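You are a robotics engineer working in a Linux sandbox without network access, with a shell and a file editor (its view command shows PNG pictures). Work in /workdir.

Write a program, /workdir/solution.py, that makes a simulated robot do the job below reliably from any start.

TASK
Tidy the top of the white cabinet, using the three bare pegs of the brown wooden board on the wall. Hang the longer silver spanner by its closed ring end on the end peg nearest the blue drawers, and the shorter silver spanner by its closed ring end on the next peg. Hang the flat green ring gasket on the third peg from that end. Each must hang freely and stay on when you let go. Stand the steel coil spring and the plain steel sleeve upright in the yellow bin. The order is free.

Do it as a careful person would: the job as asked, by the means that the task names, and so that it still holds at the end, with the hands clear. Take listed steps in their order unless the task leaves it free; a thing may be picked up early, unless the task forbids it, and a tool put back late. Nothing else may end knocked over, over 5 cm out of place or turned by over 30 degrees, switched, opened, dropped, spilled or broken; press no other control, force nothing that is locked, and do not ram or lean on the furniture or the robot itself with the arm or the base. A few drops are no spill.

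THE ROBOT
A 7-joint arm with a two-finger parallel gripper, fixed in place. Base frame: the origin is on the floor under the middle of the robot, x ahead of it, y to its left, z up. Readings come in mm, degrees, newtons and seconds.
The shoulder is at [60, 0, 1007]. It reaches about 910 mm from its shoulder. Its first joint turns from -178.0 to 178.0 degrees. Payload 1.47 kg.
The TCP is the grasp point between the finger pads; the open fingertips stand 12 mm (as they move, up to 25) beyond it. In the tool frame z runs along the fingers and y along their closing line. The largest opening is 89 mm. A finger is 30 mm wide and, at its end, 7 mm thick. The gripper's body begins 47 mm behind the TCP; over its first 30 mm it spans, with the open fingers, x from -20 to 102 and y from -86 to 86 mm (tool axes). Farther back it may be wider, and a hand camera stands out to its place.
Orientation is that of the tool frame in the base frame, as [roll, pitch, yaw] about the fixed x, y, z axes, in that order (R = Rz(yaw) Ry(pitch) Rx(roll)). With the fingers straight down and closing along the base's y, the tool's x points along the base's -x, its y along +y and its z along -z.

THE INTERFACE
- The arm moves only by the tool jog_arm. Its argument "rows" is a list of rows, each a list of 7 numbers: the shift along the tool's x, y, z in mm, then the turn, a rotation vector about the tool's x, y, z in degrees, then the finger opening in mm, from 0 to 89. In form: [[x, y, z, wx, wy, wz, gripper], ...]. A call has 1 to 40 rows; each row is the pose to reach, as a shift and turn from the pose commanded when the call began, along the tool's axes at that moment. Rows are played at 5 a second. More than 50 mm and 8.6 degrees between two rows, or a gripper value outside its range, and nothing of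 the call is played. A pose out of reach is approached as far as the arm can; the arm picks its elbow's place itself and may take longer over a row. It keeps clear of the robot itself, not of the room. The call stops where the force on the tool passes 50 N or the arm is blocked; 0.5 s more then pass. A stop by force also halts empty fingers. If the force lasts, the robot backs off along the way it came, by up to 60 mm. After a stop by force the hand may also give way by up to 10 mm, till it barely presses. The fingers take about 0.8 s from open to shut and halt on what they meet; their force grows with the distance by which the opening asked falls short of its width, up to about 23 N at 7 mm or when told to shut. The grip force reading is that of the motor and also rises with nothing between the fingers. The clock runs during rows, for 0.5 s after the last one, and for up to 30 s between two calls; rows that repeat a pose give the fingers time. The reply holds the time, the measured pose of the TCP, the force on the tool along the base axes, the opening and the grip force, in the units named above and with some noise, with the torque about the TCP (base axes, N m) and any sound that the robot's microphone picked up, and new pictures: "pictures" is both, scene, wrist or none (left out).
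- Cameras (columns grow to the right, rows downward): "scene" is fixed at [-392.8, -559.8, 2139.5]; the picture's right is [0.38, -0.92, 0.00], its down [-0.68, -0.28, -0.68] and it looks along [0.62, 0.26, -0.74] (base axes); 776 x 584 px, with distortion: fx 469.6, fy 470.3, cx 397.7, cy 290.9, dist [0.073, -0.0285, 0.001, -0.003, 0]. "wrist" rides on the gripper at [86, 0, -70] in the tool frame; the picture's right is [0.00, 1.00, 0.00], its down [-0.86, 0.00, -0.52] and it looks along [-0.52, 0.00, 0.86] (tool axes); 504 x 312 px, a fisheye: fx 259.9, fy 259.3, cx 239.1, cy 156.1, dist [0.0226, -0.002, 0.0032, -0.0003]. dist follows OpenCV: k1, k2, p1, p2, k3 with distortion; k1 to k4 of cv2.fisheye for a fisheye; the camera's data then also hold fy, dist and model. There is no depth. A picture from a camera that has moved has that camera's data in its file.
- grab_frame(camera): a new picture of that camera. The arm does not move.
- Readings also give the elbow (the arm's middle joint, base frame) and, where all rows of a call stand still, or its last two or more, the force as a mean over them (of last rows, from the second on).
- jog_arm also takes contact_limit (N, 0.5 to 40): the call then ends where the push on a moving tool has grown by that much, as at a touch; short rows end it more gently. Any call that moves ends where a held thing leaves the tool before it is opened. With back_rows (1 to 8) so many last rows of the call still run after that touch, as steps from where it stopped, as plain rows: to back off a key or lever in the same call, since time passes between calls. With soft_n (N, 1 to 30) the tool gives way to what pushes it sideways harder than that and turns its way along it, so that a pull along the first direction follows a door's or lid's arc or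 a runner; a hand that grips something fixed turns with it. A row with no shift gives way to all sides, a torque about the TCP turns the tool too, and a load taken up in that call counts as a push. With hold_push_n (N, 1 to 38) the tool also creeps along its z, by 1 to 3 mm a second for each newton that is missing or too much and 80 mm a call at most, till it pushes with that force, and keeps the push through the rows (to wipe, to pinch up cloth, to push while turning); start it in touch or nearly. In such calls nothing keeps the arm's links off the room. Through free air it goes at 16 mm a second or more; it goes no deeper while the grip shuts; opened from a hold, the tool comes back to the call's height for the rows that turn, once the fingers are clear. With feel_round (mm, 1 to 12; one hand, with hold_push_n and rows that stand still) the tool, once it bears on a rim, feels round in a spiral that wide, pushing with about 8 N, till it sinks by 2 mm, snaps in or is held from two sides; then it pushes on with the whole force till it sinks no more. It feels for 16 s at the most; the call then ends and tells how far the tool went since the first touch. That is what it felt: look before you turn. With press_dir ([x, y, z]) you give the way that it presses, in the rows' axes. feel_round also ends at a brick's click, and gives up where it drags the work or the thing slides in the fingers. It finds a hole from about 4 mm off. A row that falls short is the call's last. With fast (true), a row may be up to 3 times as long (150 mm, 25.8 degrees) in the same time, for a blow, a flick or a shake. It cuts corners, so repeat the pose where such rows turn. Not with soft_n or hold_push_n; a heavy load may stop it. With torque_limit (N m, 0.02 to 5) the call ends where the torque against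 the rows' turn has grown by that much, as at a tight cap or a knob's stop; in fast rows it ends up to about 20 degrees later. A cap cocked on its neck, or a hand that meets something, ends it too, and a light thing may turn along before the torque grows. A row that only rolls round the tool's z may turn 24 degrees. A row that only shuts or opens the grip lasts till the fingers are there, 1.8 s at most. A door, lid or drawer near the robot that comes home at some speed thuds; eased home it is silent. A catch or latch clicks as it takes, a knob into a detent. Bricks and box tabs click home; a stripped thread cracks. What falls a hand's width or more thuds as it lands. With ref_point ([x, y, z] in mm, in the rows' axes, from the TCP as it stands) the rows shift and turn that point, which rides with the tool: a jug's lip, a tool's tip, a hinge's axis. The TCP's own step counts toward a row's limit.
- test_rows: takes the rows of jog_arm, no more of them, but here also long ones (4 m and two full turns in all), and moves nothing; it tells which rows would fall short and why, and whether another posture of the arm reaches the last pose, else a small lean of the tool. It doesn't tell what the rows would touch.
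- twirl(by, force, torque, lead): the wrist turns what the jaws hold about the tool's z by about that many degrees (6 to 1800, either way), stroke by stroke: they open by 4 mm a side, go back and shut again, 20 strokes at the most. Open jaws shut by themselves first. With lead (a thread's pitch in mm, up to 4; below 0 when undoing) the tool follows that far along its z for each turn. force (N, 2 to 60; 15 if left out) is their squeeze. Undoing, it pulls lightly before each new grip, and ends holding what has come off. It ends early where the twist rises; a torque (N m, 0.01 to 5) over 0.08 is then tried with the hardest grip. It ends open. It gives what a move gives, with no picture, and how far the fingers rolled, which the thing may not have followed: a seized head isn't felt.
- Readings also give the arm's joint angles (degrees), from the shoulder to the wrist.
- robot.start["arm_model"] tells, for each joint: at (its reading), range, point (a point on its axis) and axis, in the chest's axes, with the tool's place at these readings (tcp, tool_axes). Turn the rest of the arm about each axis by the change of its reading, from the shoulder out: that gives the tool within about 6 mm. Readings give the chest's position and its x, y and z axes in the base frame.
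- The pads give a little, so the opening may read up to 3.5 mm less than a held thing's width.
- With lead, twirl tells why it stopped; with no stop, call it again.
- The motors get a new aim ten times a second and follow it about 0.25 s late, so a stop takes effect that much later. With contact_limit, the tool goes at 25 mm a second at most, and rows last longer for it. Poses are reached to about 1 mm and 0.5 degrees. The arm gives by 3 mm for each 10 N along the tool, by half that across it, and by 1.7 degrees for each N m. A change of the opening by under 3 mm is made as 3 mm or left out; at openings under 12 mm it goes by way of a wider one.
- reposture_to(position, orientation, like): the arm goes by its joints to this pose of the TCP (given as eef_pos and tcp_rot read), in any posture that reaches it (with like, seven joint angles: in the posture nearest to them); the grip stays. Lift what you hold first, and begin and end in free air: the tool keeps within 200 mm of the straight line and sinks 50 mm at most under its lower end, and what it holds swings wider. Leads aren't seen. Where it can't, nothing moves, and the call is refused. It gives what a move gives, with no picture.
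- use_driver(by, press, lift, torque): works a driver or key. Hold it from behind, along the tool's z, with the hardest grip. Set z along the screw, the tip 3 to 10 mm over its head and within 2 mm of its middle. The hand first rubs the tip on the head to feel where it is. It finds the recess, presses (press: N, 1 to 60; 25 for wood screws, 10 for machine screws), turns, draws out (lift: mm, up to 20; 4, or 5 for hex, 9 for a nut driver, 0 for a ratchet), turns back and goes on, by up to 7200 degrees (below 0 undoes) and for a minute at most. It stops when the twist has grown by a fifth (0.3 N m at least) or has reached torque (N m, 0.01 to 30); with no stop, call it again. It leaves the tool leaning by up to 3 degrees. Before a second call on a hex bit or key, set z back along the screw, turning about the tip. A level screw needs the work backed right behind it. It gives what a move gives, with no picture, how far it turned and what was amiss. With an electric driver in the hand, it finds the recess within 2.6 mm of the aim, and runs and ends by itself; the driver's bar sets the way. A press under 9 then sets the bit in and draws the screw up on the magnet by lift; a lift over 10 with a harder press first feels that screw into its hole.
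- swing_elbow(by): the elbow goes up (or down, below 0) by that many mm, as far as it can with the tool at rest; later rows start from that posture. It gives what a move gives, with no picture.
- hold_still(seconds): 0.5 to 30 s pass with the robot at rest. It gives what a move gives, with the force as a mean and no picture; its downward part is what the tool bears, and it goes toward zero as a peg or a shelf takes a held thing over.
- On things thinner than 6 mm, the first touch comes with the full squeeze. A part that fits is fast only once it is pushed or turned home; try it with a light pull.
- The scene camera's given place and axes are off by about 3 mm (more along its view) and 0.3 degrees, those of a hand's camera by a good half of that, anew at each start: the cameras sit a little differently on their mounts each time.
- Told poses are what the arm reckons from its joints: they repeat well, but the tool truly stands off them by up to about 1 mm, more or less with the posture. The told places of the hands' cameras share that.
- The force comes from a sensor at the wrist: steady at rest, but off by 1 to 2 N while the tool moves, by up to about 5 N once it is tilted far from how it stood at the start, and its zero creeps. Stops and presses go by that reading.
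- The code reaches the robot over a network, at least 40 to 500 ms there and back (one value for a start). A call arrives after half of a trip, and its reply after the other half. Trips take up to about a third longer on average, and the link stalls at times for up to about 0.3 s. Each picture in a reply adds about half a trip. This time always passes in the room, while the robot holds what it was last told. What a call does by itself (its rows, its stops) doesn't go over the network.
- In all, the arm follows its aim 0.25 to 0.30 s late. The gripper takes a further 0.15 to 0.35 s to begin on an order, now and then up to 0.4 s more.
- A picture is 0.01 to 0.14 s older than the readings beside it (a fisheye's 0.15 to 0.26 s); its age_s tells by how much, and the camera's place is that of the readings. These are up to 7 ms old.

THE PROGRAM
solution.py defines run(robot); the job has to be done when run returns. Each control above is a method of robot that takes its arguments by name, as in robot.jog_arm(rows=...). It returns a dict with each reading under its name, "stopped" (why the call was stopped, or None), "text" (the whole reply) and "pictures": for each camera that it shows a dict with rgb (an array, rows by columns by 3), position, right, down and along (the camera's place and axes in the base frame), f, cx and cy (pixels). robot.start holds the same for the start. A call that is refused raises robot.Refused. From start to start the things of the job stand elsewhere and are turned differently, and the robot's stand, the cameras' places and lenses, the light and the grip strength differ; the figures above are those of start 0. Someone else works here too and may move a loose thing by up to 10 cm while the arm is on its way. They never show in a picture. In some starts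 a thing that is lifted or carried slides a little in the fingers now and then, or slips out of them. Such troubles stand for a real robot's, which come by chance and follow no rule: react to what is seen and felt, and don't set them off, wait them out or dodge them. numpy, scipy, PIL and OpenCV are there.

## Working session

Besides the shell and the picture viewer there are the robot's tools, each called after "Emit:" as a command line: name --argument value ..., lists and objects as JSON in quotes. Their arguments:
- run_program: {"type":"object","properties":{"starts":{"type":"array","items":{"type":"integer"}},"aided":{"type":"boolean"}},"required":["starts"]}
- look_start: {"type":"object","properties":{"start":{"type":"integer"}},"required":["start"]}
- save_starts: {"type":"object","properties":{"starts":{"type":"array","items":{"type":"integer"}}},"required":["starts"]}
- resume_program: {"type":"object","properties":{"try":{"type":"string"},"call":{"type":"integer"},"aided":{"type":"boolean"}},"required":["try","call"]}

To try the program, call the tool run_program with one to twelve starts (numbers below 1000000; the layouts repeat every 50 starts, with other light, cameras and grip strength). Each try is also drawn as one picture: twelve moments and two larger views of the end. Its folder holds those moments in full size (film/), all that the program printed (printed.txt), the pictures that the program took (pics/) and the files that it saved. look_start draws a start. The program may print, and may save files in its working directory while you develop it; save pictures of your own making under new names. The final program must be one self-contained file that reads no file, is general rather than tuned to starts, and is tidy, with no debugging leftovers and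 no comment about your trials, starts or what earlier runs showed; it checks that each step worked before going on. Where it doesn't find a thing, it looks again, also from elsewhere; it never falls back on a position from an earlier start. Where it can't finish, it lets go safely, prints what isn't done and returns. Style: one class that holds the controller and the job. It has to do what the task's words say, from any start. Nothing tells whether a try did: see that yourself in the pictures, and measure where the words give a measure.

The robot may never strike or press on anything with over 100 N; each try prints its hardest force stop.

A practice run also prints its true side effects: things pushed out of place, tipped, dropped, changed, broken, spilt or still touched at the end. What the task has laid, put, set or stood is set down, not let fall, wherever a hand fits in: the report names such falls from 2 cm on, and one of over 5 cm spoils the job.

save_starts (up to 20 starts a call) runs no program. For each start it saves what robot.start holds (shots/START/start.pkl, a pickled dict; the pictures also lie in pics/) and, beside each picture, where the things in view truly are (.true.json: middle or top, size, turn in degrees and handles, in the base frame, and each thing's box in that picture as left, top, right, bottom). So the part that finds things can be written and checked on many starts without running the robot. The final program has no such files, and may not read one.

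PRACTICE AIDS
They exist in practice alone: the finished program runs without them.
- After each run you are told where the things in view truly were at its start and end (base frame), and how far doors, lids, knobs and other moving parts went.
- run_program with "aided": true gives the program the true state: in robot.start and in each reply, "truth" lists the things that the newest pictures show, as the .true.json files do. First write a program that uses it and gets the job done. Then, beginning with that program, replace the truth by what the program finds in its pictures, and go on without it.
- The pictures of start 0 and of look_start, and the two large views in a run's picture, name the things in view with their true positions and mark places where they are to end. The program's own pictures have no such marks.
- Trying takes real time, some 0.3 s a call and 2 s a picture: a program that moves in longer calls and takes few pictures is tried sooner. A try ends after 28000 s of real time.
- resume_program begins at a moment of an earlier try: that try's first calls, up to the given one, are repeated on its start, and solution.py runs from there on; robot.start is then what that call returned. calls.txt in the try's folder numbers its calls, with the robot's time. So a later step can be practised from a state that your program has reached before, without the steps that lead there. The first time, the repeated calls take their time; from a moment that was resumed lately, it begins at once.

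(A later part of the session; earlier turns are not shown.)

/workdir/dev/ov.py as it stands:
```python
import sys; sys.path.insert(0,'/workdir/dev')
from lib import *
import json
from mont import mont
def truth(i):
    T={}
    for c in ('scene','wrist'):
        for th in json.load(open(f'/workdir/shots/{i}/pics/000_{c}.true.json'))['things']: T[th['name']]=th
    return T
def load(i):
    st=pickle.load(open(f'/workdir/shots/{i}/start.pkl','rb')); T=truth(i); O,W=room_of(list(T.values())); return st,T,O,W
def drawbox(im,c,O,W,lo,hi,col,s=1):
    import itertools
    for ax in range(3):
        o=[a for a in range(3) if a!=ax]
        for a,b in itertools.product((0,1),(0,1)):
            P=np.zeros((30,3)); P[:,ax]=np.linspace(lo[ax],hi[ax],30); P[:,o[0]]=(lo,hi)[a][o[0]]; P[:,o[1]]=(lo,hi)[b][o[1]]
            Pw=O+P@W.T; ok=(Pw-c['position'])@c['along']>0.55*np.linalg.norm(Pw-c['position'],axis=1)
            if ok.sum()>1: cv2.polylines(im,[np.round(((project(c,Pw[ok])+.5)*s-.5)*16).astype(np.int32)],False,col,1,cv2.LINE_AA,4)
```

```bash
cd /workdir && ls -la . src dev runs && cat src/a_head.py
```

```text
.:
total 36
drwxr-xr-x  8 agent agent 4096 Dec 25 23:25 .
drwxr-xr-x 22 root  root  4096 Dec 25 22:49 ..
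drwxr-xr-x  3 agent agent 4096 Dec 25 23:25 dev
drwxr-xr-x  2 agent agent 4096 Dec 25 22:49 pics
drwxr-xr-x  5 agent agent 4096 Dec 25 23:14 runs
drwxr-xr-x 32 agent agent 4096 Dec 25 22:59 shots
-rw-r--r--  1 agent agent 3605 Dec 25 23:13 solution.py
drwxr-xr-x  2 agent agent 4096 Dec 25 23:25 src
drwxr-xr-x  3 agent agent 4096 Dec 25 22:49 start0

dev:
total 64
drwxr-xr-x 3 agent agent  4096 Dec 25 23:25 .
drwxr-xr-x 8 agent agent  4096 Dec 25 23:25 ..
drwxr-xr-x 2 agent agent  4096 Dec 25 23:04 __pycache__
-rw-r--r-- 1 agent agent  4556 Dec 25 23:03 lib.py
-rw-r--r-- 1 agent agent 30613 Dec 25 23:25 main.py
-rw-r--r-- 1 agent agent   735 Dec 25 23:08 mont.py
-rw-r--r-- 1 agent agent  1260 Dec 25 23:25 off.py
-rw-r--r-- 1 agent agent   945 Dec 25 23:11 ov.py

runs:
total 20
drwxr-xr-x 5 agent agent 4096 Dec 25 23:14 .
drwxr-xr-x 8 agent agent 4096 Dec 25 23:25 ..
drwxr-xr-x 4 agent agent 4096 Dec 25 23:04 003_start3
drwxr-xr-x 4 agent agent 4096 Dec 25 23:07 004_start3
drwxr-xr-x 4 agent agent 4096 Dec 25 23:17 005_start3

src:
total 44
drwxr-xr-x 2 agent agent  4096 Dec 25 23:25 .
drwxr-xr-x 8 agent agent  4096 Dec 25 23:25 ..
-rw-r--r-- 1 agent agent  6286 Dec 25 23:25 a_head.py
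-rw-r--r-- 1 agent agent 16595 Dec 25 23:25 c_motion.py
-rw-r--r-- 1 agent agent  7732 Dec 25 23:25 e_plan.py
"""Tidies the white cabinet: spanners and gasket onto the pegs, spring and sleeve into the bin.

Everything is reckoned in the room frame, in mm and degrees. Its origin is on the floor under the
root of the end peg; x runs along the board towards the blue drawers, y into the board, z up.
The cameras find that frame and the loose things. Each path is checked against a model of the arm,
the hand, the load and the room before the arm is sent along it.
"""
from itertools import product
from types import SimpleNamespace as Record

import cv2
import numpy as np
from scipy.optimize import least_squares
from scipy.spatial.transform import Rotation

X, Y, UP = np.eye(3)

# The fixed furniture, as (lowest corner, highest corner).
TOP = 900.0
BOARD = ((-715, 0, 1200), (65, 20, 1460))
DRAWERS = ((138, -1418, 1200), (372, -458, 1800))
HANDLES = ((100, -1395, 1241), (140, -480, 1740))
CABINET = ((-190, -1290, 0), (362, -590, TOP))
CABINET_FRONT = ((-255, -1290, 0), (-190, -590, 875))
WALLS = (((-2000, 20, 0), (600, 300, 2500)), ((372, -2500, 0), (700, 300, 2500)))

# A peg is a level rod that ends in a lip, which is bent up by 45 degrees.
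PEG_PITCH, PEG_HEIGHT, PEG_RADIUS, PEG_SHANK, PEG_LIP = 130.0, 1400.0, 4.0, 69.0, 21.0
LIP_WAY = (Y - UP) / np.sqrt(2)

# The bin's outer half sizes, its heights and its wall. Its own x runs towards its low front.
BIN = Record(length=100.0, width=70.0, height=70.0, front=42.0, wall=3.0, lip=8.0)

# Capsules round the arm's links when all joints read zero: link, two ends from the shoulder, radius.
LINKS = ((2, (0, 75, 0), (0, 70, 110), 52), (2, (0, 70, 110), (0, 0, 170), 48),
         (3, (0, 0, 170), (52, 25, 293), 50), (3, (52, 25, 293), (52, -55, 293), 50),
         (4, (52, -62, 293), (-25, -58, 365), 46), (4, (-25, -58, 365), (-25, 0, 375), 47),
         (4, (-25, 0, 375), (-25, 0, 490), 45), (5, (-25, 0, 490), (-25, -45, 570), 42),
         (5, (-25, -45, 570), (-25, -45, 635), 40), (6, (-25, -35, 635), (-25, 25, 635), 43),
         (6, (-25, 10, 635), (-101, 0, 635), 43), (6, (-101, 0, 635), (-101, 0, 725), 40),
         (6, (-25, 10, 640), (-90, 0, 700), 40))

LEAST_GAP, GOOD_GAP = 3.0, 14.0


class Setback(Exception):
    """A step did not work; the text says what was seen or felt."""


def unit(vector):
    return np.asarray(vector, float) / np.linalg.norm(vector, axis=-1, keepdims=True)


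def heading(degrees):
    """Level unit vectors at these angles from x."""
    angle = np.radians(degrees)
    return np.stack([np.cos(angle), np.sin(angle), 0 * angle], -1)


def bearing(vector):
    return np.degrees(np.arctan2(vector[1], vector[0]))


def turn(axis, degrees):
    return Rotation.from_rotvec(unit(axis) * np.radians(degrees)).as_matrix()


def aim(z, x):
    """The frame with this z whose x lies nearest to the given one."""
    z = unit(z)
    x = unit(x - np.dot(x, z) * z)
    return np.column_stack([x, np.cross(z, x), z])


def leaning(azimuth, tilt):
    """The tool frame that leans from straight down towards the azimuth, camera uppermost."""
    ahead, angle = heading(azimuth), np.radians(tilt)
    return aim(ahead * np.sin(angle) - UP * np.cos(angle), ahead + UP)


def facing_board(pitch):
    """The frame whose z points at the board and down by the pitch, with x uppermost."""
    return leaning(90, 90 - pitch)


def in_steps(poses, step, angle):
    """The poses after the first, with so many put between that no step is longer than given."""
    steps = []
    for (start, first), (end, last) in zip(poses, poses[1:]):
        twist = Rotation.from_matrix(first.T @ last).as_rotvec()
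        count = int(np.ceil(max(np.linalg.norm(end - start) / step,
                                np.degrees(np.linalg.norm(twist)) / angle, 1e-6)))
        steps += [(start + (end - start) * part, first @ Rotation.from_rotvec(twist * part).as_matrix())
                  for part in np.arange(1, count + 1) / count]
    return steps


def capsule(start, end, radius):
    """A row of balls (x, y, z, radius) from start to end."""
    count = int(np.linalg.norm(np.subtract(end, start)) / radius * 1.2) + 2
    return np.column_stack([np.linspace(start, end, count), np.full(count, radius)])


def prism(middle, half, yaw=0.0, rounding=0.0):
    """An upright block, grown sideways by the rounding."""
    return [*middle, *half, np.radians(yaw), rounding]


def block(corners, grown=0.0):
    low, high = np.array(corners, float)
    return prism((low + high) / 2, (high - low) / 2 + grown)


def gaps(points, prisms):
    """The signed distance from each point to the nearest of the prisms."""
    x, y, z, half_x, half_y, half_z, yaw, rounding = np.array(prisms, np.float32).T
    points = points.astype(np.float32)[..., None, :]
    dx, dy = points[..., 0] - x, points[..., 1] - y
    along = np.abs(dx * np.cos(yaw) + dy * np.sin(yaw)) - half_x
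    across = np.abs(dy * np.cos(yaw) - dx * np.sin(yaw)) - half_y

    def join(a, b):
        return np.sqrt(np.maximum(a, 0) ** 2 + np.maximum(b, 0) ** 2) + np.minimum(np.maximum(a, b), 0)

    return join(join(along, across) - rounding, np.abs(points[..., 2] - z) - half_z).min(-1)


def fingertip(opening):
    """How far the fingertips stand beyond the TCP; they swing on links of 55 mm."""
    return np.sqrt(55.0 ** 2 - (opening / 2 - 9) ** 2) - 30


def hand_balls(opening):
    """Balls that fill the gripper and its camera, in the tool frame."""
    tip, half = fingertip(opening), opening / 2
    finger = [capsule((-11.5, half + 3.5, tip - back), (11.5, half + 3.5, tip - back), 3.5) for back in (3, 8)]
    finger += [capsule((x, half + 7, tip - 16), (x, half + 7, tip - 42), 7.5) for x in (-8.5, 0, 8.5)]
    for x in (-6, 6):
        knuckle = (x, half + 43 - 0.11 * opening, tip - 65 - 0.16 * opening)
        finger += [capsule((x, half + 9, tip - 44), knuckle, 9), capsule(knuckle, (x, 45, -88), 9)]
    finger = np.vstack(finger)
    body = [capsule((x, -43, -54), (x, 43, -54), 9) for x in (-11, 11)]
    body += [capsule((0, radius - 54, z), (0, 54 - radius, z), radius)
             for z, radius in ((-68, 23), (-88, 28), (-110, 33), (-135, 39), (-165, 41))]
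    camera = [capsule((86, 0, -70), (90, 0, -76), 20), capsule((35, 0, -130), (80, 0, -85), 8)]
    return np.vstack([finger, finger * (1, -1, 1, 1), *body, *camera])
```

```bash
cd /workdir && cat src/c_motion.py
```

```text
class Tidier:
    """The arm's controller and the job."""

    def __init__(self, robot):
        self.robot = robot
        self.reading = robot.start
        self.opening = 89.0
        self.load = None
        self.random = np.random.default_rng(0)
        self.base_at, self.base_axes = np.zeros(3), np.eye(3)
        self.tips = []
        self.clutter = []
        self.bin = Record(name="yellow bin", kind="bin", at=None, yaw=0.0)
        self.long = Record(name="longer spanner", kind="spanner", peg=0, span=243.0, outer=21.3, inner=13.0,
                           jaw=25.5, width=23.0, height=7.0, hold=76.0, balance=138.0)
        self.short = Record(name="shorter spanner", kind="spanner", peg=1, span=164.0, outer=14.3, inner=8.5,
                            jaw=17.5, width=14.6, height=6.0, hold=68.0, balance=93.0)
        self.gasket = Record(name="ring gasket", kind="gasket", peg=2, outer=55.0, inner=30.0, width=28.0,
                             height=3.0)
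        self.sleeve = Record(name="sleeve", kind="upright", outer=21.0, foot=26.0, width=42.0, height=70.0)
        self.spring = Record(name="coil spring", kind="upright", outer=22.0, foot=22.0, width=44.0, height=50.0)
        self.things = [self.sleeve, self.spring, self.long, self.short, self.gasket]
        for thing in self.things:
            thing.at, thing.yaw, thing.done = None, 0.0, False
        self.learn_arm(robot.start["arm_model"], robot.start["chest position"])

    # ---------------------------------------------------------------- the arm's model

    def learn_arm(self, model, chest):
        """Takes over the joints' axes, and puts the links' balls where they are at the model's readings."""
        self.model_angles, self.limits = np.array(model["at"]), np.array(model["range"])
        self.pivots, self.axes = np.array(model["point"]) + chest, unit(model["axis"])
        self.model_tool = np.array(model["tcp"]) + chest, np.array(model["tool_axes"]).T
        self.limits[3, 0], self.limits[5] = 26, (-70, 150)
        turns, shifts = self.links(np.zeros((1, 7)))
        self.link_balls = []
        for link, start, end, radius in LINKS:
            balls = capsule(start, end, radius)
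            balls[:, :3] = (balls[:, :3] + self.pivots[1] - shifts[link][0]) @ turns[link][0]
            self.link_balls.append((link, balls))

    def links(self, joints):
        """For each link, the turns and shifts that take it from the model into the room, per posture."""
        turns = [np.broadcast_to(self.base_axes, (len(joints), 3, 3))]
        shifts = [np.broadcast_to(self.base_at, (len(joints), 3))]
        for axis, pivot, angle in zip(self.axes, self.pivots, np.radians(joints - self.model_angles).T):
            cross, angle = np.cross(np.eye(3), axis), angle[:, None, None]
            step = np.eye(3) + np.sin(angle) * cross + (1 - np.cos(angle)) * (cross @ cross)
            turns.append(turns[-1] @ step)
            shifts.append(shifts[-1] + turns[-2] @ pivot - turns[-1] @ pivot)
        return turns, shifts

    def tool(self, turns, shifts):
        return turns[7] @ self.model_tool[0] + shifts[7], turns[7] @ self.model_tool[1]

    def solve(self, joints, pose, rounds):
        """Brings each posture to the pose by the least joint motion, as the arm does; tells which got there."""
        for _ in range(rounds):
            turns, shifts = self.links(joints)
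            at, frame = self.tool(turns, shifts)
            twist = Rotation.from_matrix(pose[1] @ frame.transpose(0, 2, 1)).as_rotvec()
            error = np.hstack([pose[0] - at, 200 * twist])
            reached = np.linalg.norm(error, axis=1) < 1.0
            if reached.all():
                break
            axes = np.stack([turns[k] @ self.axes[k] for k in range(7)], 1)
            pivots = np.stack([turns[k] @ self.pivots[k] + shifts[k] for k in range(7)], 1)
            effect = np.concatenate([np.cross(axes, at[:, None] - pivots), 200 * axes], 2)
            weights = np.linalg.solve(effect.transpose(0, 2, 1) @ effect + 50 * np.eye(6), error[..., None])
            step = np.degrees(effect @ weights)[..., 0]
            step /= np.maximum(1, np.abs(step).max(1, keepdims=True) / 20)
            joints = np.clip(joints + step, self.limits[:, 0] + 9, self.limits[:, 1] - 9)
        return joints, reached

    def postures(self, pose):
        """Different postures that reach the pose with the elbow up."""
        wrist = self.base_axes.T @ (pose[0] - 247 * pose[1][:, 2] - self.base_at) - self.pivots[1]
        if np.linalg.norm(wrist) > 725:
            return np.zeros((0, 7))
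        seeds = [(bearing(wrist) + swing, lean, -swing, 85, 0, 60, roll)
                 for swing, lean, roll in product((0, -45, 45), (-25, 30), (-125, 0, 125))]
        joints, reached = self.solve(np.array(seeds), pose, 40)
        joints = joints[reached]
        return joints[np.unique(np.round(joints / 20), axis=0, return_index=True)[1]]

    def strain(self, joints):
        """How awkward each posture is: near a joint's end, stretched, twisted, or straight in the wrist."""
        room = np.minimum(joints - self.limits[:, 0], self.limits[:, 1] - joints)
        return (0.3 * np.maximum(25 - room, 0).sum(-1) + 0.15 * np.maximum(25 - joints[..., 5], 0)
                + 0.03 * np.abs(joints[..., 2]) + 0.01 * np.abs(joints[..., 4]))

    # ---------------------------------------------------------------- keeping clear

    def obstacles(self, without=()):
        """The room and the things in it as prisms, without those named."""
        found = [block(corners, 5) for corners in (BOARD, DRAWERS, HANDLES, CABINET_FRONT)]
        found += [block(corners, 2) for corners in WALLS] + self.clutter
        found.append(block((CABINET[0], (*CABINET[1][:2], TOP - 40 * ("top" in without)))))
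        mast = self.base_at + self.base_axes @ (-100, 180, 1100)
        head = self.base_at + self.base_axes @ (-65, 150, 1545)
        found += [prism(mast, (0, 0, 400), rounding=55), prism(head, (0, 0, 85), rounding=115)]
        for peg in range(6):
            if ("peg", peg) not in without:
                found.append(prism((-peg * PEG_PITCH, -43, PEG_HEIGHT - 15), (5 + 25 * (peg > 2), 45, 35)))
        if self.bin.at is not None:
            found += self.bin_walls()
        for thing in self.things:
            if thing.name in without or thing.at is None:
                continue
            if thing.kind == "upright":
                found.append(prism(thing.at + UP * thing.height / 2, (0, 0, thing.height / 2), 0, thing.outer + 1))
                found.append(prism(thing.at + UP * 3, (0, 0, 3), 0, thing.foot))
            elif thing.done:
                drop = getattr(thing, "span", 0) / 2
                found.append(prism(thing.at - UP * drop, (thing.outer + 8, 25, drop + thing.outer + 8)))
        return found

    def bin_walls(self):
        axes, half = turn(UP, self.bin.yaw), BIN.wall / 2
        walls = [((0, side * (BIN.width - half)), (BIN.length, half), BIN.height) for side in (-1, 1)]
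        walls.append(((BIN.length - half, 0), (half, BIN.width), BIN.front))
        walls.append(((half - BIN.length - BIN.lip / 2, 0), (half + BIN.lip / 2, BIN.width), BIN.height))
        return [prism(self.bin.at + axes @ (*at, height / 2), (*size, height / 2), self.bin.yaw)
                for at, size, height in walls]

    @staticmethod
    def hand_gap(poses, balls, prisms):
        """The least gap that balls which ride on the tool keep along these poses."""
        at, frames = np.array([pose[0] for pose in poses]), np.array([pose[1] for pose in poses])
        return (gaps(at[:, None] + balls[:, :3] @ frames.transpose(0, 2, 1), prisms) - balls[:, 3]).min()

    def arm_gap(self, joints, prisms, balls=None):
        """The least gap of the arm, and of balls that ride on the tool, for each posture."""
        turns, shifts = self.links(joints)
        points = [shifts[link][:, None] + row[:, :3] @ turns[link].transpose(0, 2, 1)
                  for link, row in self.link_balls]
        radii = np.concatenate([row[:, 3] for _, row in self.link_balls])
        gap = (gaps(np.concatenate(points, 1), prisms) - radii).min(1)
        if balls is None:
            return gap
        at, frames = self.tool(turns, shifts)
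        column = prism(self.base_at + self.base_axes @ self.pivots[0] - UP * 400, (0, 0, 560), rounding=140)
        carried = gaps(at[:, None] + balls[:, :3] @ frames.transpose(0, 2, 1), prisms + [column])
        return np.minimum(gap, (carried - balls[:, 3]).min(1))

    def best_posture(self, path, prisms, starts=None):
        """The merit and the posture from which the arm best follows the path; None if it can't.

        Without postures to start from, the path is worked back from its end, where it is tightest.
        """
        steps = in_steps(path if starts is not None else path[::-1], 25, 8)
        course = [starts if starts is not None else self.postures(path[-1])]
        for pose in steps:
            if not len(course[-1]):
                return None
            joints, reached = self.solve(course[-1], pose, 6)
            reached &= np.abs(joints - course[-1]).max(1) < 25
            course = [passed[reached] for passed in course + [joints]]
        if not len(course[-1]):
            return None
        course = np.array(course if starts is not None else course[::-1])
        gap = self.arm_gap(course.reshape(-1, 7), prisms).reshape(course.shape[:2]).min(0)
        merit = (np.minimum(gap, GOOD_GAP) - self.strain(course).max(0)
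                 - 0.006 * np.abs(course[0] - self.joints).sum(1))
        best = np.argmax(np.where(gap >= LEAST_GAP, merit, -np.inf))
        return Record(merit=merit[best], joints=course[0, best]) if gap[best] >= LEAST_GAP else None

    def best_option(self, options, prisms, tries=40):
        """Of options with a path and a merit so far, the one that is best once the arm is counted in."""
        best = None
        for count, option in enumerate(sorted(options, key=lambda option: -option.merit)):
            if best and (option.merit + GOOD_GAP - 2 < best.merit or count >= tries):
                break
            posture = self.best_posture(option.path, prisms)
            if posture and (not best or option.merit + posture.merit > best.merit):
                best = Record(**{**vars(option), "merit": option.merit + posture.merit, "joints": posture.joints})
        return best

    def route(self, start, goal, prisms, balls, depth=2):
        """Postures between which straight joint motions keep clear, ending with the goal; None if none is found."""
        ends = self.arm_gap(np.array([start, goal]), prisms, balls)

        def clear(a, b):
            course = np.linspace(a, b, int(np.abs(b - a).sum() / 4) + 2)
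            needed = np.full(len(course), 25.0)
            for end, gap in zip((start, goal), ends):
                needed = np.minimum(needed, gap - 2 + 0.4 * np.abs(course - end).sum(1))
            return all((self.arm_gap(course[part], prisms, balls) >= needed[part]).all()
                       for part in (slice(0, None, 5), slice(None)))

        if clear(start, goal):
            return [goal]
        spread = self.random.uniform(8, 45, (200, 1)) * self.random.normal(size=(200, 7))
        vias = np.clip(start + (goal - start) * self.random.uniform(0, 1, (200, 1)) + spread,
                       self.limits[:, 0] + 15, self.limits[:, 1] - 15)
        vias = vias[self.arm_gap(vias, prisms, balls) > 40]
        vias = vias[np.argsort(np.linalg.norm(vias - start, axis=1) + np.linalg.norm(vias - goal, axis=1))]
        reachable = []
        for via in vias[:70]:
            if clear(start, via):
                if clear(via, goal):
                    return [via, goal]
                reachable.append(via)
        for via in reachable[:3] if depth else ():
            rest = self.route(via, goal, prisms, balls, depth - 1)
            if rest:
                return [via] + rest
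        return None

    # ---------------------------------------------------------------- moving

    @property
    def joints(self):
        return np.array(self.reading["joint angles"])

    @property
    def pose(self):
        frame = Rotation.from_euler("xyz", self.reading["tcp_rot"], degrees=True).as_matrix()
        return self.base_at + self.base_axes @ self.reading["eef_pos"], self.base_axes @ frame

    def carried_balls(self):
        balls = hand_balls(self.reading["gripper_width"])
        return np.vstack([balls, self.load.balls]) if self.load else balls

    def call(self, control, **arguments):
        """Runs a control of the robot and tells why it stopped, if it did. A lost load is a setback."""
        self.reading = getattr(self.robot, control)(**arguments)
        stopped = self.reading["stopped"]
        if self.load and (abs(self.reading["gripper_width"] - self.load.width) > 6
                          or "left the tool" in (stopped or "")):
            thing, self.load = self.load.thing, None
            raise Setback(f"the {thing.name} left the fingers")
        return stopped

    def jog(self, poses, step=35.0, feel=None):
        """Moves the tool in straight lines. With feel (N) it ends at a touch, and tells whether there was one."""
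        steps = in_steps([self.pose] + list(poses), step, 7)
        limit = {"contact_limit": feel} if feel else {}
        for first in range(0, len(steps), 40):
            at, frame = self.pose
            rows = [[*frame.T @ (to - at), *Rotation.from_matrix(frame.T @ turned).as_rotvec(degrees=True),
                     self.opening] for to, turned in steps[first:first + 40]]
            stopped = self.call("jog_arm", rows=np.array(rows).tolist(), **limit)
            if stopped and feel:
                return True
            if stopped or np.linalg.norm(self.pose[0] - steps[first:first + 40][-1][0]) > 8:
                raise Setback(f"the arm fell short of its aim ({stopped or 'no stop was told'})")
        return False

    def shift(self, offset, **how):
        at, frame = self.pose
        return self.jog([(at + offset, frame)], **how)

    def settle(self, pose):
        """Goes to a pose nearby and takes up what the arm's play leaves of the way."""
        self.jog([pose], step=15)
        for _ in range(2):
            if np.linalg.norm(self.pose[0] - pose[0]) > 0.5:
                self.jog([pose])

    def grip(self, opening):
        """Opens or shuts the fingers where the hand is, and tells their opening then."""
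        self.opening = float(np.clip(opening, 0, 89))
        self.call("jog_arm", rows=[[0, 0, 0, 0, 0, 0, self.opening]] * 3)
        return self.reading["gripper_width"]

    def travel(self, goal):
        """Takes the arm to a posture by a route that keeps clear."""
        for _ in range(4):
            if np.abs(goal - self.joints).max() < 1.5:
                return
            route = self.route(self.joints, goal, self.obstacles(), self.carried_balls())
            try:
                for posture in route or ():
                    self.sweep(posture)
                if route:
                    return
            except self.robot.Refused:
                continue
        raise Setback("no clear way was found for the arm")

    def sweep(self, goal):
        """A straight joint motion, in parts that each keep as near to a line as the arm demands."""
        start = self.joints
        at, frames = self.tool(*self.links(np.linspace(start, goal, 21)))
        way = unit(at[-1] - at[0] + 1e-6)
        if (np.linalg.norm(np.cross(at - at[0], way), axis=1).max() > 120
                or at[:, 2].min() < min(at[0, 2], at[-1, 2]) - 30 or np.abs(goal - start).max() > 150):
            self.sweep((start + goal) / 2)
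            self.sweep(goal)
            return
        angles = Rotation.from_matrix(self.base_axes.T @ frames[-1]).as_euler("xyz", degrees=True)
        stopped = self.call("reposture_to", position=(self.base_axes.T @ (at[-1] - self.base_at)).tolist(),
                            orientation=angles.tolist(), like=goal.tolist())
        if stopped:
            raise Setback(f"the arm was stopped on its way ({stopped})")

    def reach(self, pose):
        """Takes the tool to a pose in free air, in a comfortable posture; tells whether there is one."""
        prisms = self.obstacles()
        posture = self.best_posture([pose], prisms)
        if not posture or self.hand_gap([pose], self.carried_balls(), prisms) < LEAST_GAP:
            return False
        self.travel(posture.joints)
        return True
```

```bash
cd /workdir && cat src/e_plan.py; cat dev/off.py; cat /tmp/feas.py
```

```text
    # ---------------------------------------------------------------- choosing grips and places

    @staticmethod
    def thing_balls(thing, at, yaw):
        """Balls that fill a thing which rests at this place."""
        if thing.kind == "upright":
            ring = heading(np.arange(0, 360, 30))
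            levels = [(thing.foot, 4)] + [(thing.outer, z) for z in np.linspace(14, thing.height - 4, 5)]
            return np.vstack([np.column_stack([at + (radius - 4) * ring + UP * z, np.full(12, 4.5)])
                              for radius, z in levels])
        ring = np.column_stack([at + (thing.outer - 3) * heading(np.arange(0, 360, 15)) + UP * 3, np.full(24, 4)])
        if thing.kind == "gasket":
            return ring
        jaw = at - thing.span * heading(yaw) + UP * 3
        return np.vstack([ring, ring + (*(jaw - at - UP * 3), 0), capsule(at + UP * 3, jaw, 8)])

    def balls_in_hand(self, thing, pose):
        balls = self.thing_balls(thing, thing.at, thing.yaw)
        balls[:, :3] = (balls[:, :3] - pose[0]) @ pose[1]
        return balls

    def ways_in(self, pose, heights):
        """Paths to a pose at the cabinet's top: straight down at last, and before that from the open side."""
        at, frame = pose
        back = -unit(frame[:, 2] * (1, 1, 0)) if frame[2, 2] > -0.9 else -X
        for last, away in heights:
            top = [(at + UP * 100 + back * away, frame)] if away else []
            yield top + [(at + UP * last, frame), pose]

    def option(self, pose, heights, checks, merit, **details):
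        """The ways in to a pose as options; checks are the (balls, prisms) that have to keep apart."""
        if min(self.hand_gap([pose], *check) for check in checks) < LEAST_GAP:
            return []
        options = []
        for rank, path in enumerate(self.ways_in(pose, heights)):
            steps = path[:1] + in_steps(path, 12, 8)
            gap = min(self.hand_gap(steps, *check) for check in checks)
            if gap >= LEAST_GAP and self.hand_gap(path[:1], checks[0][0], self.obstacles()) > LEAST_GAP:
                options.append(Record(path=path, merit=merit + 2 * min(gap, GOOD_GAP) - rank, **details))
        return options

    def flat_grip(self, thing, to_hang):
        """A grip on a flat thing: fit to hang it by, or else any by which it can be moved to a better place."""
        opening = thing.width + 16
        if thing.kind == "gasket":
            grips = [(thing.at + heading(azimuth + side) * 41, azimuth, tilt)
                     for azimuth, side in product(range(0, 360, 30), (-90, 90))
                     for tilt in ((0,) if to_hang else (0, 12, 24))]
        elif to_hang:
            grips = [(thing.at - heading(thing.yaw) * thing.hold, thing.yaw, 0)]
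        else:
            grips = [(thing.at - heading(thing.yaw) * (thing.balance + off), thing.yaw + back, tilt)
                     for off, back, tilt in product((0, -25, 25), (0, 180), (0, 10, 20, 30, 40))]
        prisms, options = self.obstacles([thing.name, "top"]), []
        for spot, azimuth, tilt in grips:
            frame = leaning(azimuth, tilt)
            pose = spot - frame @ (-15 * (tilt > 0), 0, fingertip(opening)), frame
            checks = [(hand_balls(opening), prisms)]
            if thing.kind == "spanner":
                checks.append((self.balls_in_hand(thing, pose), [row for row in prisms if row[2] > 1000]))
            options += self.option(pose, ((100, 0), (60, 0), (22, 70), (22, 140)), checks, -0.3 * tilt,
                                   opening=opening, tilt=tilt)
        return self.best_option(options, prisms)

    def upright_pose(self, thing, at, azimuth, tilt, high):
        """The tool's pose round a standing thing, with the pads on its upper part or right at its top."""
        frame = leaning(azimuth, tilt)
        below_top, on_pad = ((18, 8), (9, 12))[high]
        return at + UP * (thing.height - below_top) - frame[:, 2] * on_pad, frame

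    def upright_options(self, thing, at, tilt, high, azimuths, merit=0.0):
        """The ways in which the hand can take or leave a standing thing at this place."""
        opening, options = thing.width + 18, []
        prisms, around = self.obstacles([thing.name]), self.obstacles([thing.name, "top"])
        radial = bearing(at - self.base_at - self.base_axes @ self.pivots[0])
        for azimuth in azimuths:
            pose = self.upright_pose(thing, at, radial + azimuth, tilt, high)
            load = self.thing_balls(thing, at, 0)
            load[:, :3] = (load[:, :3] - pose[0]) @ pose[1]
            load[:, 3] -= 3
            options += self.option(pose, ((100, 0), (90, 60), (90, 130), (45, 110), (15, 90), (15, 170)),
                                   [(hand_balls(opening), prisms), (load, around)], merit - abs(azimuth) / 30,
                                   opening=opening, tilt=tilt, high=high, spot=at)
        return options

    def upright_grip(self, thing, tilt, high):
        options = self.upright_options(thing, thing.at, tilt, high, (0, -12, 12, -24, 24, -38, 38, -55, 55))
        return self.best_option(options, self.obstacles([thing.name]))

    def bin_place(self, thing, tilt, high):
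        """Where and how to stand a thing in the bin. The first goes to the far end, to leave the way free."""
        axes, first = turn(UP, self.bin.yaw), not (self.sleeve.done or self.spring.done)
        far = np.sign(axes[:, 0] @ (self.bin.at - self.base_at))
        options = []
        for along, across in product((-55, -35, 0, 35, 55), (-25, 0, 25)):
            at = self.bin.at + axes @ (along, across, BIN.wall)
            merit = (8 * np.sign(along * far) + abs(along) / 10 - 12 * (along == 0)) if first else 0
            options += self.upright_options(thing, at, tilt, high, (0, -20, 20, -40, 40), merit)
        return self.best_option(options, self.obstacles([thing.name]))

    def upright_plan(self, thing):
        """The best grip by which a standing thing can go into the bin, or else any grip on it."""
        best = None
        for tilt, high in product((15, 30, 40, 48, 56, 65, 75), (0, 1)):
            cost = tilt / 8 + 3 * high
            if best and best.direct and best.merit > 3 * GOOD_GAP - 3 - cost:
                continue
            grip = self.upright_grip(thing, tilt, high)
            if grip:
                place = self.bin_place(thing, tilt, high)
                grip.direct = bool(place)
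                grip.merit = (min(grip.merit, place.merit) if place else grip.merit - 20) - cost
                if not best or grip.merit > best.merit:
                    best = grip
        return best

    def threading_path(self, thing, ring, axes, pitch):
        """The tool's poses that take a held ring over its peg's lip, round the bend and along the shank."""
        tip = self.tips[thing.peg]
        bend = tip + LIP_WAY * PEG_LIP
        low = UP * max(thing.inner - 16, 0)
        course = ((tip - LIP_WAY * 24, pitch), (tip - LIP_WAY * 9, pitch), (bend + UP * 0.5, pitch),
                  (bend + Y * 12, pitch), (bend + Y * 30, 3))
        frames = [facing_board(angle) @ axes.T for _, angle in course]
        return [(at - low - frame @ ring, frame) for (at, _), frame in zip(course, frames)]

    def threading_plan(self, thing, ring, axes):
        """The posture and the pitch for threading: the tighter the ring, the more it has to lean to the lip."""
        pitches = (24, 20, 16) if thing.inner < 10 else (20, 14, 8, 3)
        options = [Record(path=self.threading_path(thing, ring, axes, pitch), pitch=pitch, merit=-1.5 * rank)
                   for rank, pitch in enumerate(pitches)]
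        return self.best_option(options, self.obstacles([("peg", thing.peg)]))
import sys,time,pickle,json,warnings; warnings.simplefilter('ignore')
sys.path.insert(0,'/workdir/dev')
import numpy as np, glob
from ov import load as load_shot
np.set_printoptions(precision=0,suppress=True,linewidth=200)
def source(): return ''.join(open(f).read() for f in sorted(glob.glob('/workdir/src/[a-z]_*.py')))
open('/workdir/dev/main.py','w').write(source())
from main import *
NAMES={'long':'twenty-two millimeter ring spanner','short':'fourteen millimeter ring spanner','gasket':'ring gasket','sleeve':'sleeve for shrinking','spring':'seal spring','bin':'yellow parts bin'}
def set_room(t,O,W):
    t.base_axes=W.T.copy(); t.base_at=-W.T@(O+W[:,1]*40)
def true_pose(t,key,th):
    c=t.base_at+t.base_axes@np.array(th['centre']); yaw=th['yaw']+bearing(t.base_axes[:,0]); z=th['foot_top_z'][0]
    c[2]=z
    if key=='long': yaw+=180; c=c+heading(yaw)*123.3
    if key=='short': yaw+=180; c=c+heading(yaw)*83.7
    if key=='bin': yaw-=90; c=c+heading(yaw)*4
    return c,(yaw+180)%360-180
def make(i):
    st,T,O,W=load_shot(i)
    t=Tidier(Record(start=st)); set_room(t,O,W)
    for k,n in NAMES.items():
        th=getattr(t,k); th.at,th.yaw=true_pose(t,k,T[n])
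    t.tips=[np.array([-k*130,-69,1400.])-LIP_WAY*21 for k in range(3)]
    return t
import sys; sys.path.insert(0,'/workdir/dev')
from off import *
for i in map(int,sys.argv[1:]):
    t=make(i); t0=time.time(); s=f'{i:2d} '
    todo=[t.sleeve,t.spring]
    while todo:
        plans=[(t.upright_plan(th),th) for th in todo]
        ok=[p for p in plans if p[0]]
        if not ok: s+=f' NOGRIP {[x.name for x in todo]}'; [setattr(x,'at',None) for x in todo]; break
        g,th=max(ok,key=lambda p:p[0].merit); todo.remove(th)
        tilt,high=(g.tilt,g.high) if g.direct else (15,0)
        pl=t.bin_place(th,tilt,high)
        s+=f' {th.name[:6]} t{g.tilt} h{g.high} m{g.merit:.0f} J4={g.joints[3]:.0f} '+('' if g.direct else 'REGRASP ')+(f'pl{pl.merit:.0f}|' if pl else 'NOPLACE|')
        if pl: th.at=pl.spot; th.done=True
    t1=time.time()
    for th in (t.long,t.short,t.gasket):
        g=t.flat_grip(th,True)
        if g: s+=f' {th.name[:4]} m{g.merit:.0f}'
        else:
            g=t.flat_grip(th,False); s+=f' {th.name[:4]} MOVE '+(f't{g.tilt}' if g else 'NONE')
        ring=np.array([th.hold,0,22.]) if th.kind=='spanner' else np.array([0,41,23.])
        p=t.threading_plan(th,ring,np.eye(3)); s+=f' p{p.pitch} {p.merit:.0f}' if p else ' NOHANG'
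    print(s,f'{t1-t0:.0f}s {time.time()-t1:.0f}s',flush=True)
```

```bash
cd /workdir && cat dev/lib.py dev/ov.py dev/mont.py; cat solution.py
```

```text
import numpy as np, cv2, pickle
from scipy.spatial.transform import Rotation as Rot
def unit(v): v=np.asarray(v,float); return v/np.linalg.norm(v)
def rot(axis,deg): return Rot.from_rotvec(unit(axis)*np.radians(deg)).as_matrix()
def pose_of(r): return np.array(r['eef_pos'],float), Rot.from_euler('xyz',r['tcp_rot'],degrees=True).as_matrix()
def frame(z,xh):
    z=unit(z); x=unit(np.asarray(xh,float)-np.dot(xh,z)*z); return np.column_stack([x,np.cross(z,x),z])
def project(c,P):
    P=np.asarray(P,float); sh=P.shape[:-1]; P=P.reshape(-1,3)
    Q=(P-c['position'])@np.column_stack([c['right'],c['down'],c['along']])
    k=c['dist']
    if c['model']=='fisheye':
        r=np.hypot(Q[:,0],Q[:,1])+1e-9; t=np.arctan2(r,Q[:,2]); t2=t*t
        s=t*(1+t2*(k[0]+t2*(k[1]+t2*(k[2]+t2*k[3]))))/r
        x,y=Q[:,0]*s,Q[:,1]*s
    else:
        a,b=Q[:,0]/Q[:,2],Q[:,1]/Q[:,2]; r2=a*a+b*b; g=1+r2*(k[0]+r2*(k[1]+r2*k[4]))
        x=a*g+2*k[2]*a*b+k[3]*(r2+2*a*a); y=b*g+k[2]*(r2+2*b*b)+2*k[3]*a*b
    return np.stack([c['cx']+c['f']*x,c['cy']+c['fy']*y],-1).reshape(sh+(2,))
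def rays(c,uv):
    uv=np.asarray(uv,float).reshape(-1,1,2); K=np.array([[c['f'],0,c['cx']],[0,c['fy'],c['cy']],[0,0,1.]])
    if c['model']=='fisheye': n=cv2.fisheye.undistortPoints(uv,K,np.asarray(c['dist'],float))
    else: n=cv2.undistortPoints(uv,K,np.asarray(c['dist'],float))
    n=n.reshape(-1,2); d=np.column_stack([n,np.ones(len(n))])@np.array([c['right'],c['down'],c['along']])
    return d/np.linalg.norm(d,axis=1,keepdims=True)
def onplane(c,uv,p0,n):
    d=rays(c,uv); t=(np.dot(p0,n)-np.dot(c['position'],n))/(d@n); return c['position']+d*t[:,None]
class Arm:
    def __init__(s,start):
        m=start['arm_model']; s.at=np.array(m['at']); s.rng=np.array(m['range']); C=np.array(start['chest position'])
        s.pt=np.array(m['point'])+C; s.ax=np.array([unit(a) for a in m['axis']]); s.tcp=np.array(m['tcp'])+C; s.R=np.array(m['tool_axes']).T
    def fk(s,q):
        R=np.eye(3); t=np.zeros(3); P=[];A=[];Rs=[]
        for i in range(7):
            P.append(R@s.pt[i]+t); A.append(R@s.ax[i])
            r=Rot.from_rotvec(s.ax[i]*np.radians(q[i]-s.at[i])).as_matrix()
            t=t+R@(s.pt[i]-r@s.pt[i]); R=R@r; Rs.append((R,t))
        return R@s.tcp+t,R@s.R,np.array(P),np.array(A)
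    def ik(s,p,R,q0,n=100):
        q=np.array(q0,float)
        for _ in range(n):
            t,Rt,P,A=s.fk(q); e=np.r_[p-t,200*Rot.from_matrix(R@Rt.T).as_rotvec()]
            if np.linalg.norm(e)<0.05: break
            J=np.vstack([np.cross(A,t-P).T,200*A.T])
            dq=np.degrees(J.T@np.linalg.solve(J@J.T+100*np.eye(6),e)); dq*=min(1,15/np.abs(dq).max())
            q=np.clip(q+dq,s.rng[:,0]+3,s.rng[:,1]-3)
        return q,np.linalg.norm(e)
class Ctl:
    def __init__(s,robot):
        s.robot=robot; s.r=robot.start; s.grip=s.r['gripper_width']; s.log=[]; s.arm=Arm(robot.start) if 'arm_model' in robot.start else None
    def keep(s,r,tag):
        s.r=r; s.log.append((tag,r))
        print(tag,'t',r.get('time'),'pos',r['eef_pos'],'rot',r['tcp_rot'],'q',r['joint angles'],'el',r['elbow'],'F',r['force'],'T',r['wrist_torque'],'w',r['gripper_width'],r['finger_force'],'STOP' if r['stopped'] else '',r['stopped'] or '')
        return r
    def rows(s,p,R,grip=None,step=45,turn=8):
        p0,R0=pose_of(s.r); R=R0 if R is None else R
        d=R0.T@(np.asarray(p,float)-p0); w=np.degrees(Rot.from_matrix(R0.T@R).as_rotvec())
        n=int(max(1,np.ceil(np.linalg.norm(d)/step),np.ceil(np.linalg.norm(w)/turn)))
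        if grip is not None: s.grip=grip
        return [[*(d*k/n),*(w*k/n),min(89,s.grip)] for k in range(1,n+1)]
    def go(s,p,R=None,grip=None,tag='go',pictures=None,step=45,turn=8,hold=0,**kw):
        rows=s.rows(p,R,grip,step,turn); rows+= [rows[-1]]*hold
        rows=[[float(v) for v in r] for r in rows]
        if pictures: kw['pictures']=pictures
        return s.keep(s.robot.jog_arm(rows=rows,**kw),tag)
    def repost(s,p,R,like=None,tag='repost'):
        kw={} if like is None else {'like':[float(v) for v in like]}
        return s.keep(s.robot.reposture_to(position=[float(v) for v in p],orientation=Rot.from_matrix(R).as_euler('xyz',degrees=True).tolist(),**kw),tag)
    def save(s,name='log.pkl'): pickle.dump(s.log,open(name,'wb'))
def room_of(truth):
    th=truth['things'] if isinstance(truth,dict) else truth
    p=[t for t in th if 'sixth peg' in t['name']][0]
    a=np.radians(p['yaw']); n=np.array([np.cos(a),np.sin(a),0]); u=np.array([-n[1],n[0],0])
    return np.array([*p['top'][:2],0.]),np.column_stack([u,-n,[0,0,1]])
import sys; sys.path.insert(0,'/workdir/dev')
from lib import *
import json
from mont import mont
def truth(i):
    T={}
    for c in ('scene','wrist'):
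        for th in json.load(open(f'/workdir/shots/{i}/pics/000_{c}.true.json'))['things']: T[th['name']]=th
    return T
def load(i):
    st=pickle.load(open(f'/workdir/shots/{i}/start.pkl','rb')); T=truth(i); O,W=room_of(list(T.values())); return st,T,O,W
def drawbox(im,c,O,W,lo,hi,col,s=1):
    import itertools
    for ax in range(3):
        o=[a for a in range(3) if a!=ax]
        for a,b in itertools.product((0,1),(0,1)):
            P=np.zeros((30,3)); P[:,ax]=np.linspace(lo[ax],hi[ax],30); P[:,o[0]]=(lo,hi)[a][o[0]]; P[:,o[1]]=(lo,hi)[b][o[1]]
            Pw=O+P@W.T; ok=(Pw-c['position'])@c['along']>0.55*np.linalg.norm(Pw-c['position'],axis=1)
            if ok.sum()>1: cv2.polylines(im,[np.round(((project(c,Pw[ok])+.5)*s-.5)*16).astype(np.int32)],False,col,1,cv2.LINE_AA,4)
import sys,cv2,numpy as np
def mont(ims,cols,out,scale=1):
    ims=[cv2.resize(i,None,fx=scale,fy=scale,interpolation=cv2.INTER_CUBIC) if scale!=1 else i for i in ims]
    ims=[cv2.cvtColor(i,cv2.COLOR_GRAY2BGR) if i.ndim==2 else i for i in ims]
    h=max(i.shape[0] for i in ims); w=max(i.shape[1] for i in ims)
    rows=(len(ims)+cols-1)//cols; M=np.zeros((rows*h,cols*w,3),np.uint8)
    for k,i in enumerate(ims): M[k//cols*h:k//cols*h+i.shape[0],k%cols*w:k%cols*w+i.shape[1]]=i
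    cv2.imwrite(out,M)
if __name__=='__main__':
    ims=[]
    for f in sys.argv[4:]:
        i=cv2.imread(f); cv2.putText(i,f.split('/')[-1][:-4],(5,14),0,0.45,(0,255,255),1); ims.append(i)
    mont(ims,int(sys.argv[2]),sys.argv[1],float(sys.argv[3]))
import sys, os, warnings
warnings.simplefilter('ignore')
sys.path.insert(0,'/workdir/dev')
from lib import *
np.set_printoptions(precision=1,suppress=True,linewidth=200)
def run(robot):
    c=Ctl(robot); A=c.arm
    O,W=room_of(robot.start['truth'])
    T={t['name']:t for t in robot.start['truth']}
    P=lambda x,y,z:O+W@np.array([x,y,z],float)
    F=lambda z,x:W@frame(z,x)
    def hop(q):
        q0=np.array(c.r['joint angles']); p,R,_,_=A.fk(q); p0=A.fk(q0)[0]
        path=np.array([A.fk(q0+(q-q0)*t)[0] for t in np.linspace(0,1,21)])
        d=unit(p-p0+1e-6); dev=np.linalg.norm((path-p0)-np.outer((path-p0)@d,d),axis=1).max()
        print('hop',np.array(q),'dev %.0f sink %.0f'%(dev,min(p[2],p0[2])-path[:,2].min()),'target',p)
        try: c.repost(p,R,q); return True
        except robot.Refused as e: print('REFUSED',e)
    def snap(tag,cam='wrist'):
        r=robot.grab_frame(camera=cam); r={**c.r,**r}; c.keep(r,tag)
    try:
        p,R=pose_of(c.r)
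        q,e=A.ik(p,R,[0,-30,0,100,0,110,-172]); hop(q)
        q,e=A.ik(p,R@rot([0,0,1],150),[0,-30,0,100,0,110,-20]); hop(q)
        R=F([0,1,0],[0,0,1]); p=P(-130,-200,1330)
        q,e=A.ik(p,R,[20,-20,0,100,60,40,-60]); hop(q)
        q,e=A.ik(P(-130,-180,1380),F([0,1,-.5],[0,0,1]),q); hop(q)
        q,e=A.ik(P(-100,-700,1100),F([1,0,-2],[1,0,0]),[-20,0,0,100,0,60,0]); hop(q)
        for name,back,width,tilt in (('twenty-two millimeter ring spanner',50,19,0),('twenty-two millimeter ring spanner',50,19,20)):
            th=T[name]; a=np.radians(th['yaw']); ring=-np.array([np.cos(a),np.sin(a),0])
            g=np.array([*th['centre'][:2],900.])+ring*back
            t=np.radians(tilt); R=frame(np.array([0,0,-np.cos(t)])+ring*np.sin(t),ring)
            tcp=g-R[:,2]*25+np.array([0,0,15*np.sin(t)])
            q,e=A.ik(tcp+[0,0,100-80*(tilt>0)],R,[-20,0,-20,100,20,60,-160]); print(e)
            q0=np.array(c.r['joint angles'])
            if not hop(q):
                hop((q+q0)/2); hop(q)
            snap('pre')
            c.go(tcp+[0,0,10],R,grip=36,hold=2); snap('low')
            r=c.go(tcp+[0,0,-5],R,contact_limit=4,step=3); print(r['text'])
            p,_=pose_of(c.r)
            c.go(p+[0,0,1.0],R,hold=2)
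            p,_=pose_of(c.r)
            c.go(p,None,grip=0,hold=2); snap('shut')
            c.go(p+[0,0,20],None,step=10,hold=3); snap('up'); snap('ups','scene')
            c.keep(robot.hold_still(seconds=3),'still'); snap('up2')
            print([t for t in c.r['truth'] if t['name']==name])
            c.go(p+[0,0,1],None,step=10,hold=1); c.go(p+[0,0,1],None,grip=36,hold=2)
            c.go(p+[0,0,25],None)
        th=T['ring gasket']; d=W@np.array([0,-1,0.]); R=F([0,0,-1],[1,0,0])
        g=np.array([*th['centre'][:2],900.])+d*42
        c.go(c.r['eef_pos']+W@np.array([-80,0,60]),None)
        q,e=A.ik(g+[0,0,130],R,[-20,0,0,100,0,60,0]); q0=np.array(c.r['joint angles'])
        if not hop(q):
            hop((q+q0)/2); hop(q)
        snap('gpre')
        c.go(g+[0,0,35],R,grip=42,hold=2); snap('low')
        r=c.go(g+[0,0,20],R,contact_limit=4,step=3); print(r['text'])
        p,_=pose_of(c.r)
        c.go(p+[0,0,1.0],R,hold=2); p,_=pose_of(c.r)
        c.go(p,None,grip=0,hold=2); snap('shut')
        c.go(p+[0,0,40],None,step=10,hold=3); snap('up'); snap('ups','scene')
        print([t for t in c.r['truth'] if t['name']=='ring gasket'])
        c.go(p+[0,0,150],None)
        q,e=A.ik(P(-260+42,-110,1400),F([0,1,-.3],[0,0,1]),[50,-20,0,100,50,40,-60]); hop(q); snap('gpeg')
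        print([t for t in c.r['truth'] if t['name']=='ring gasket'])
    finally:
        c.save()
```

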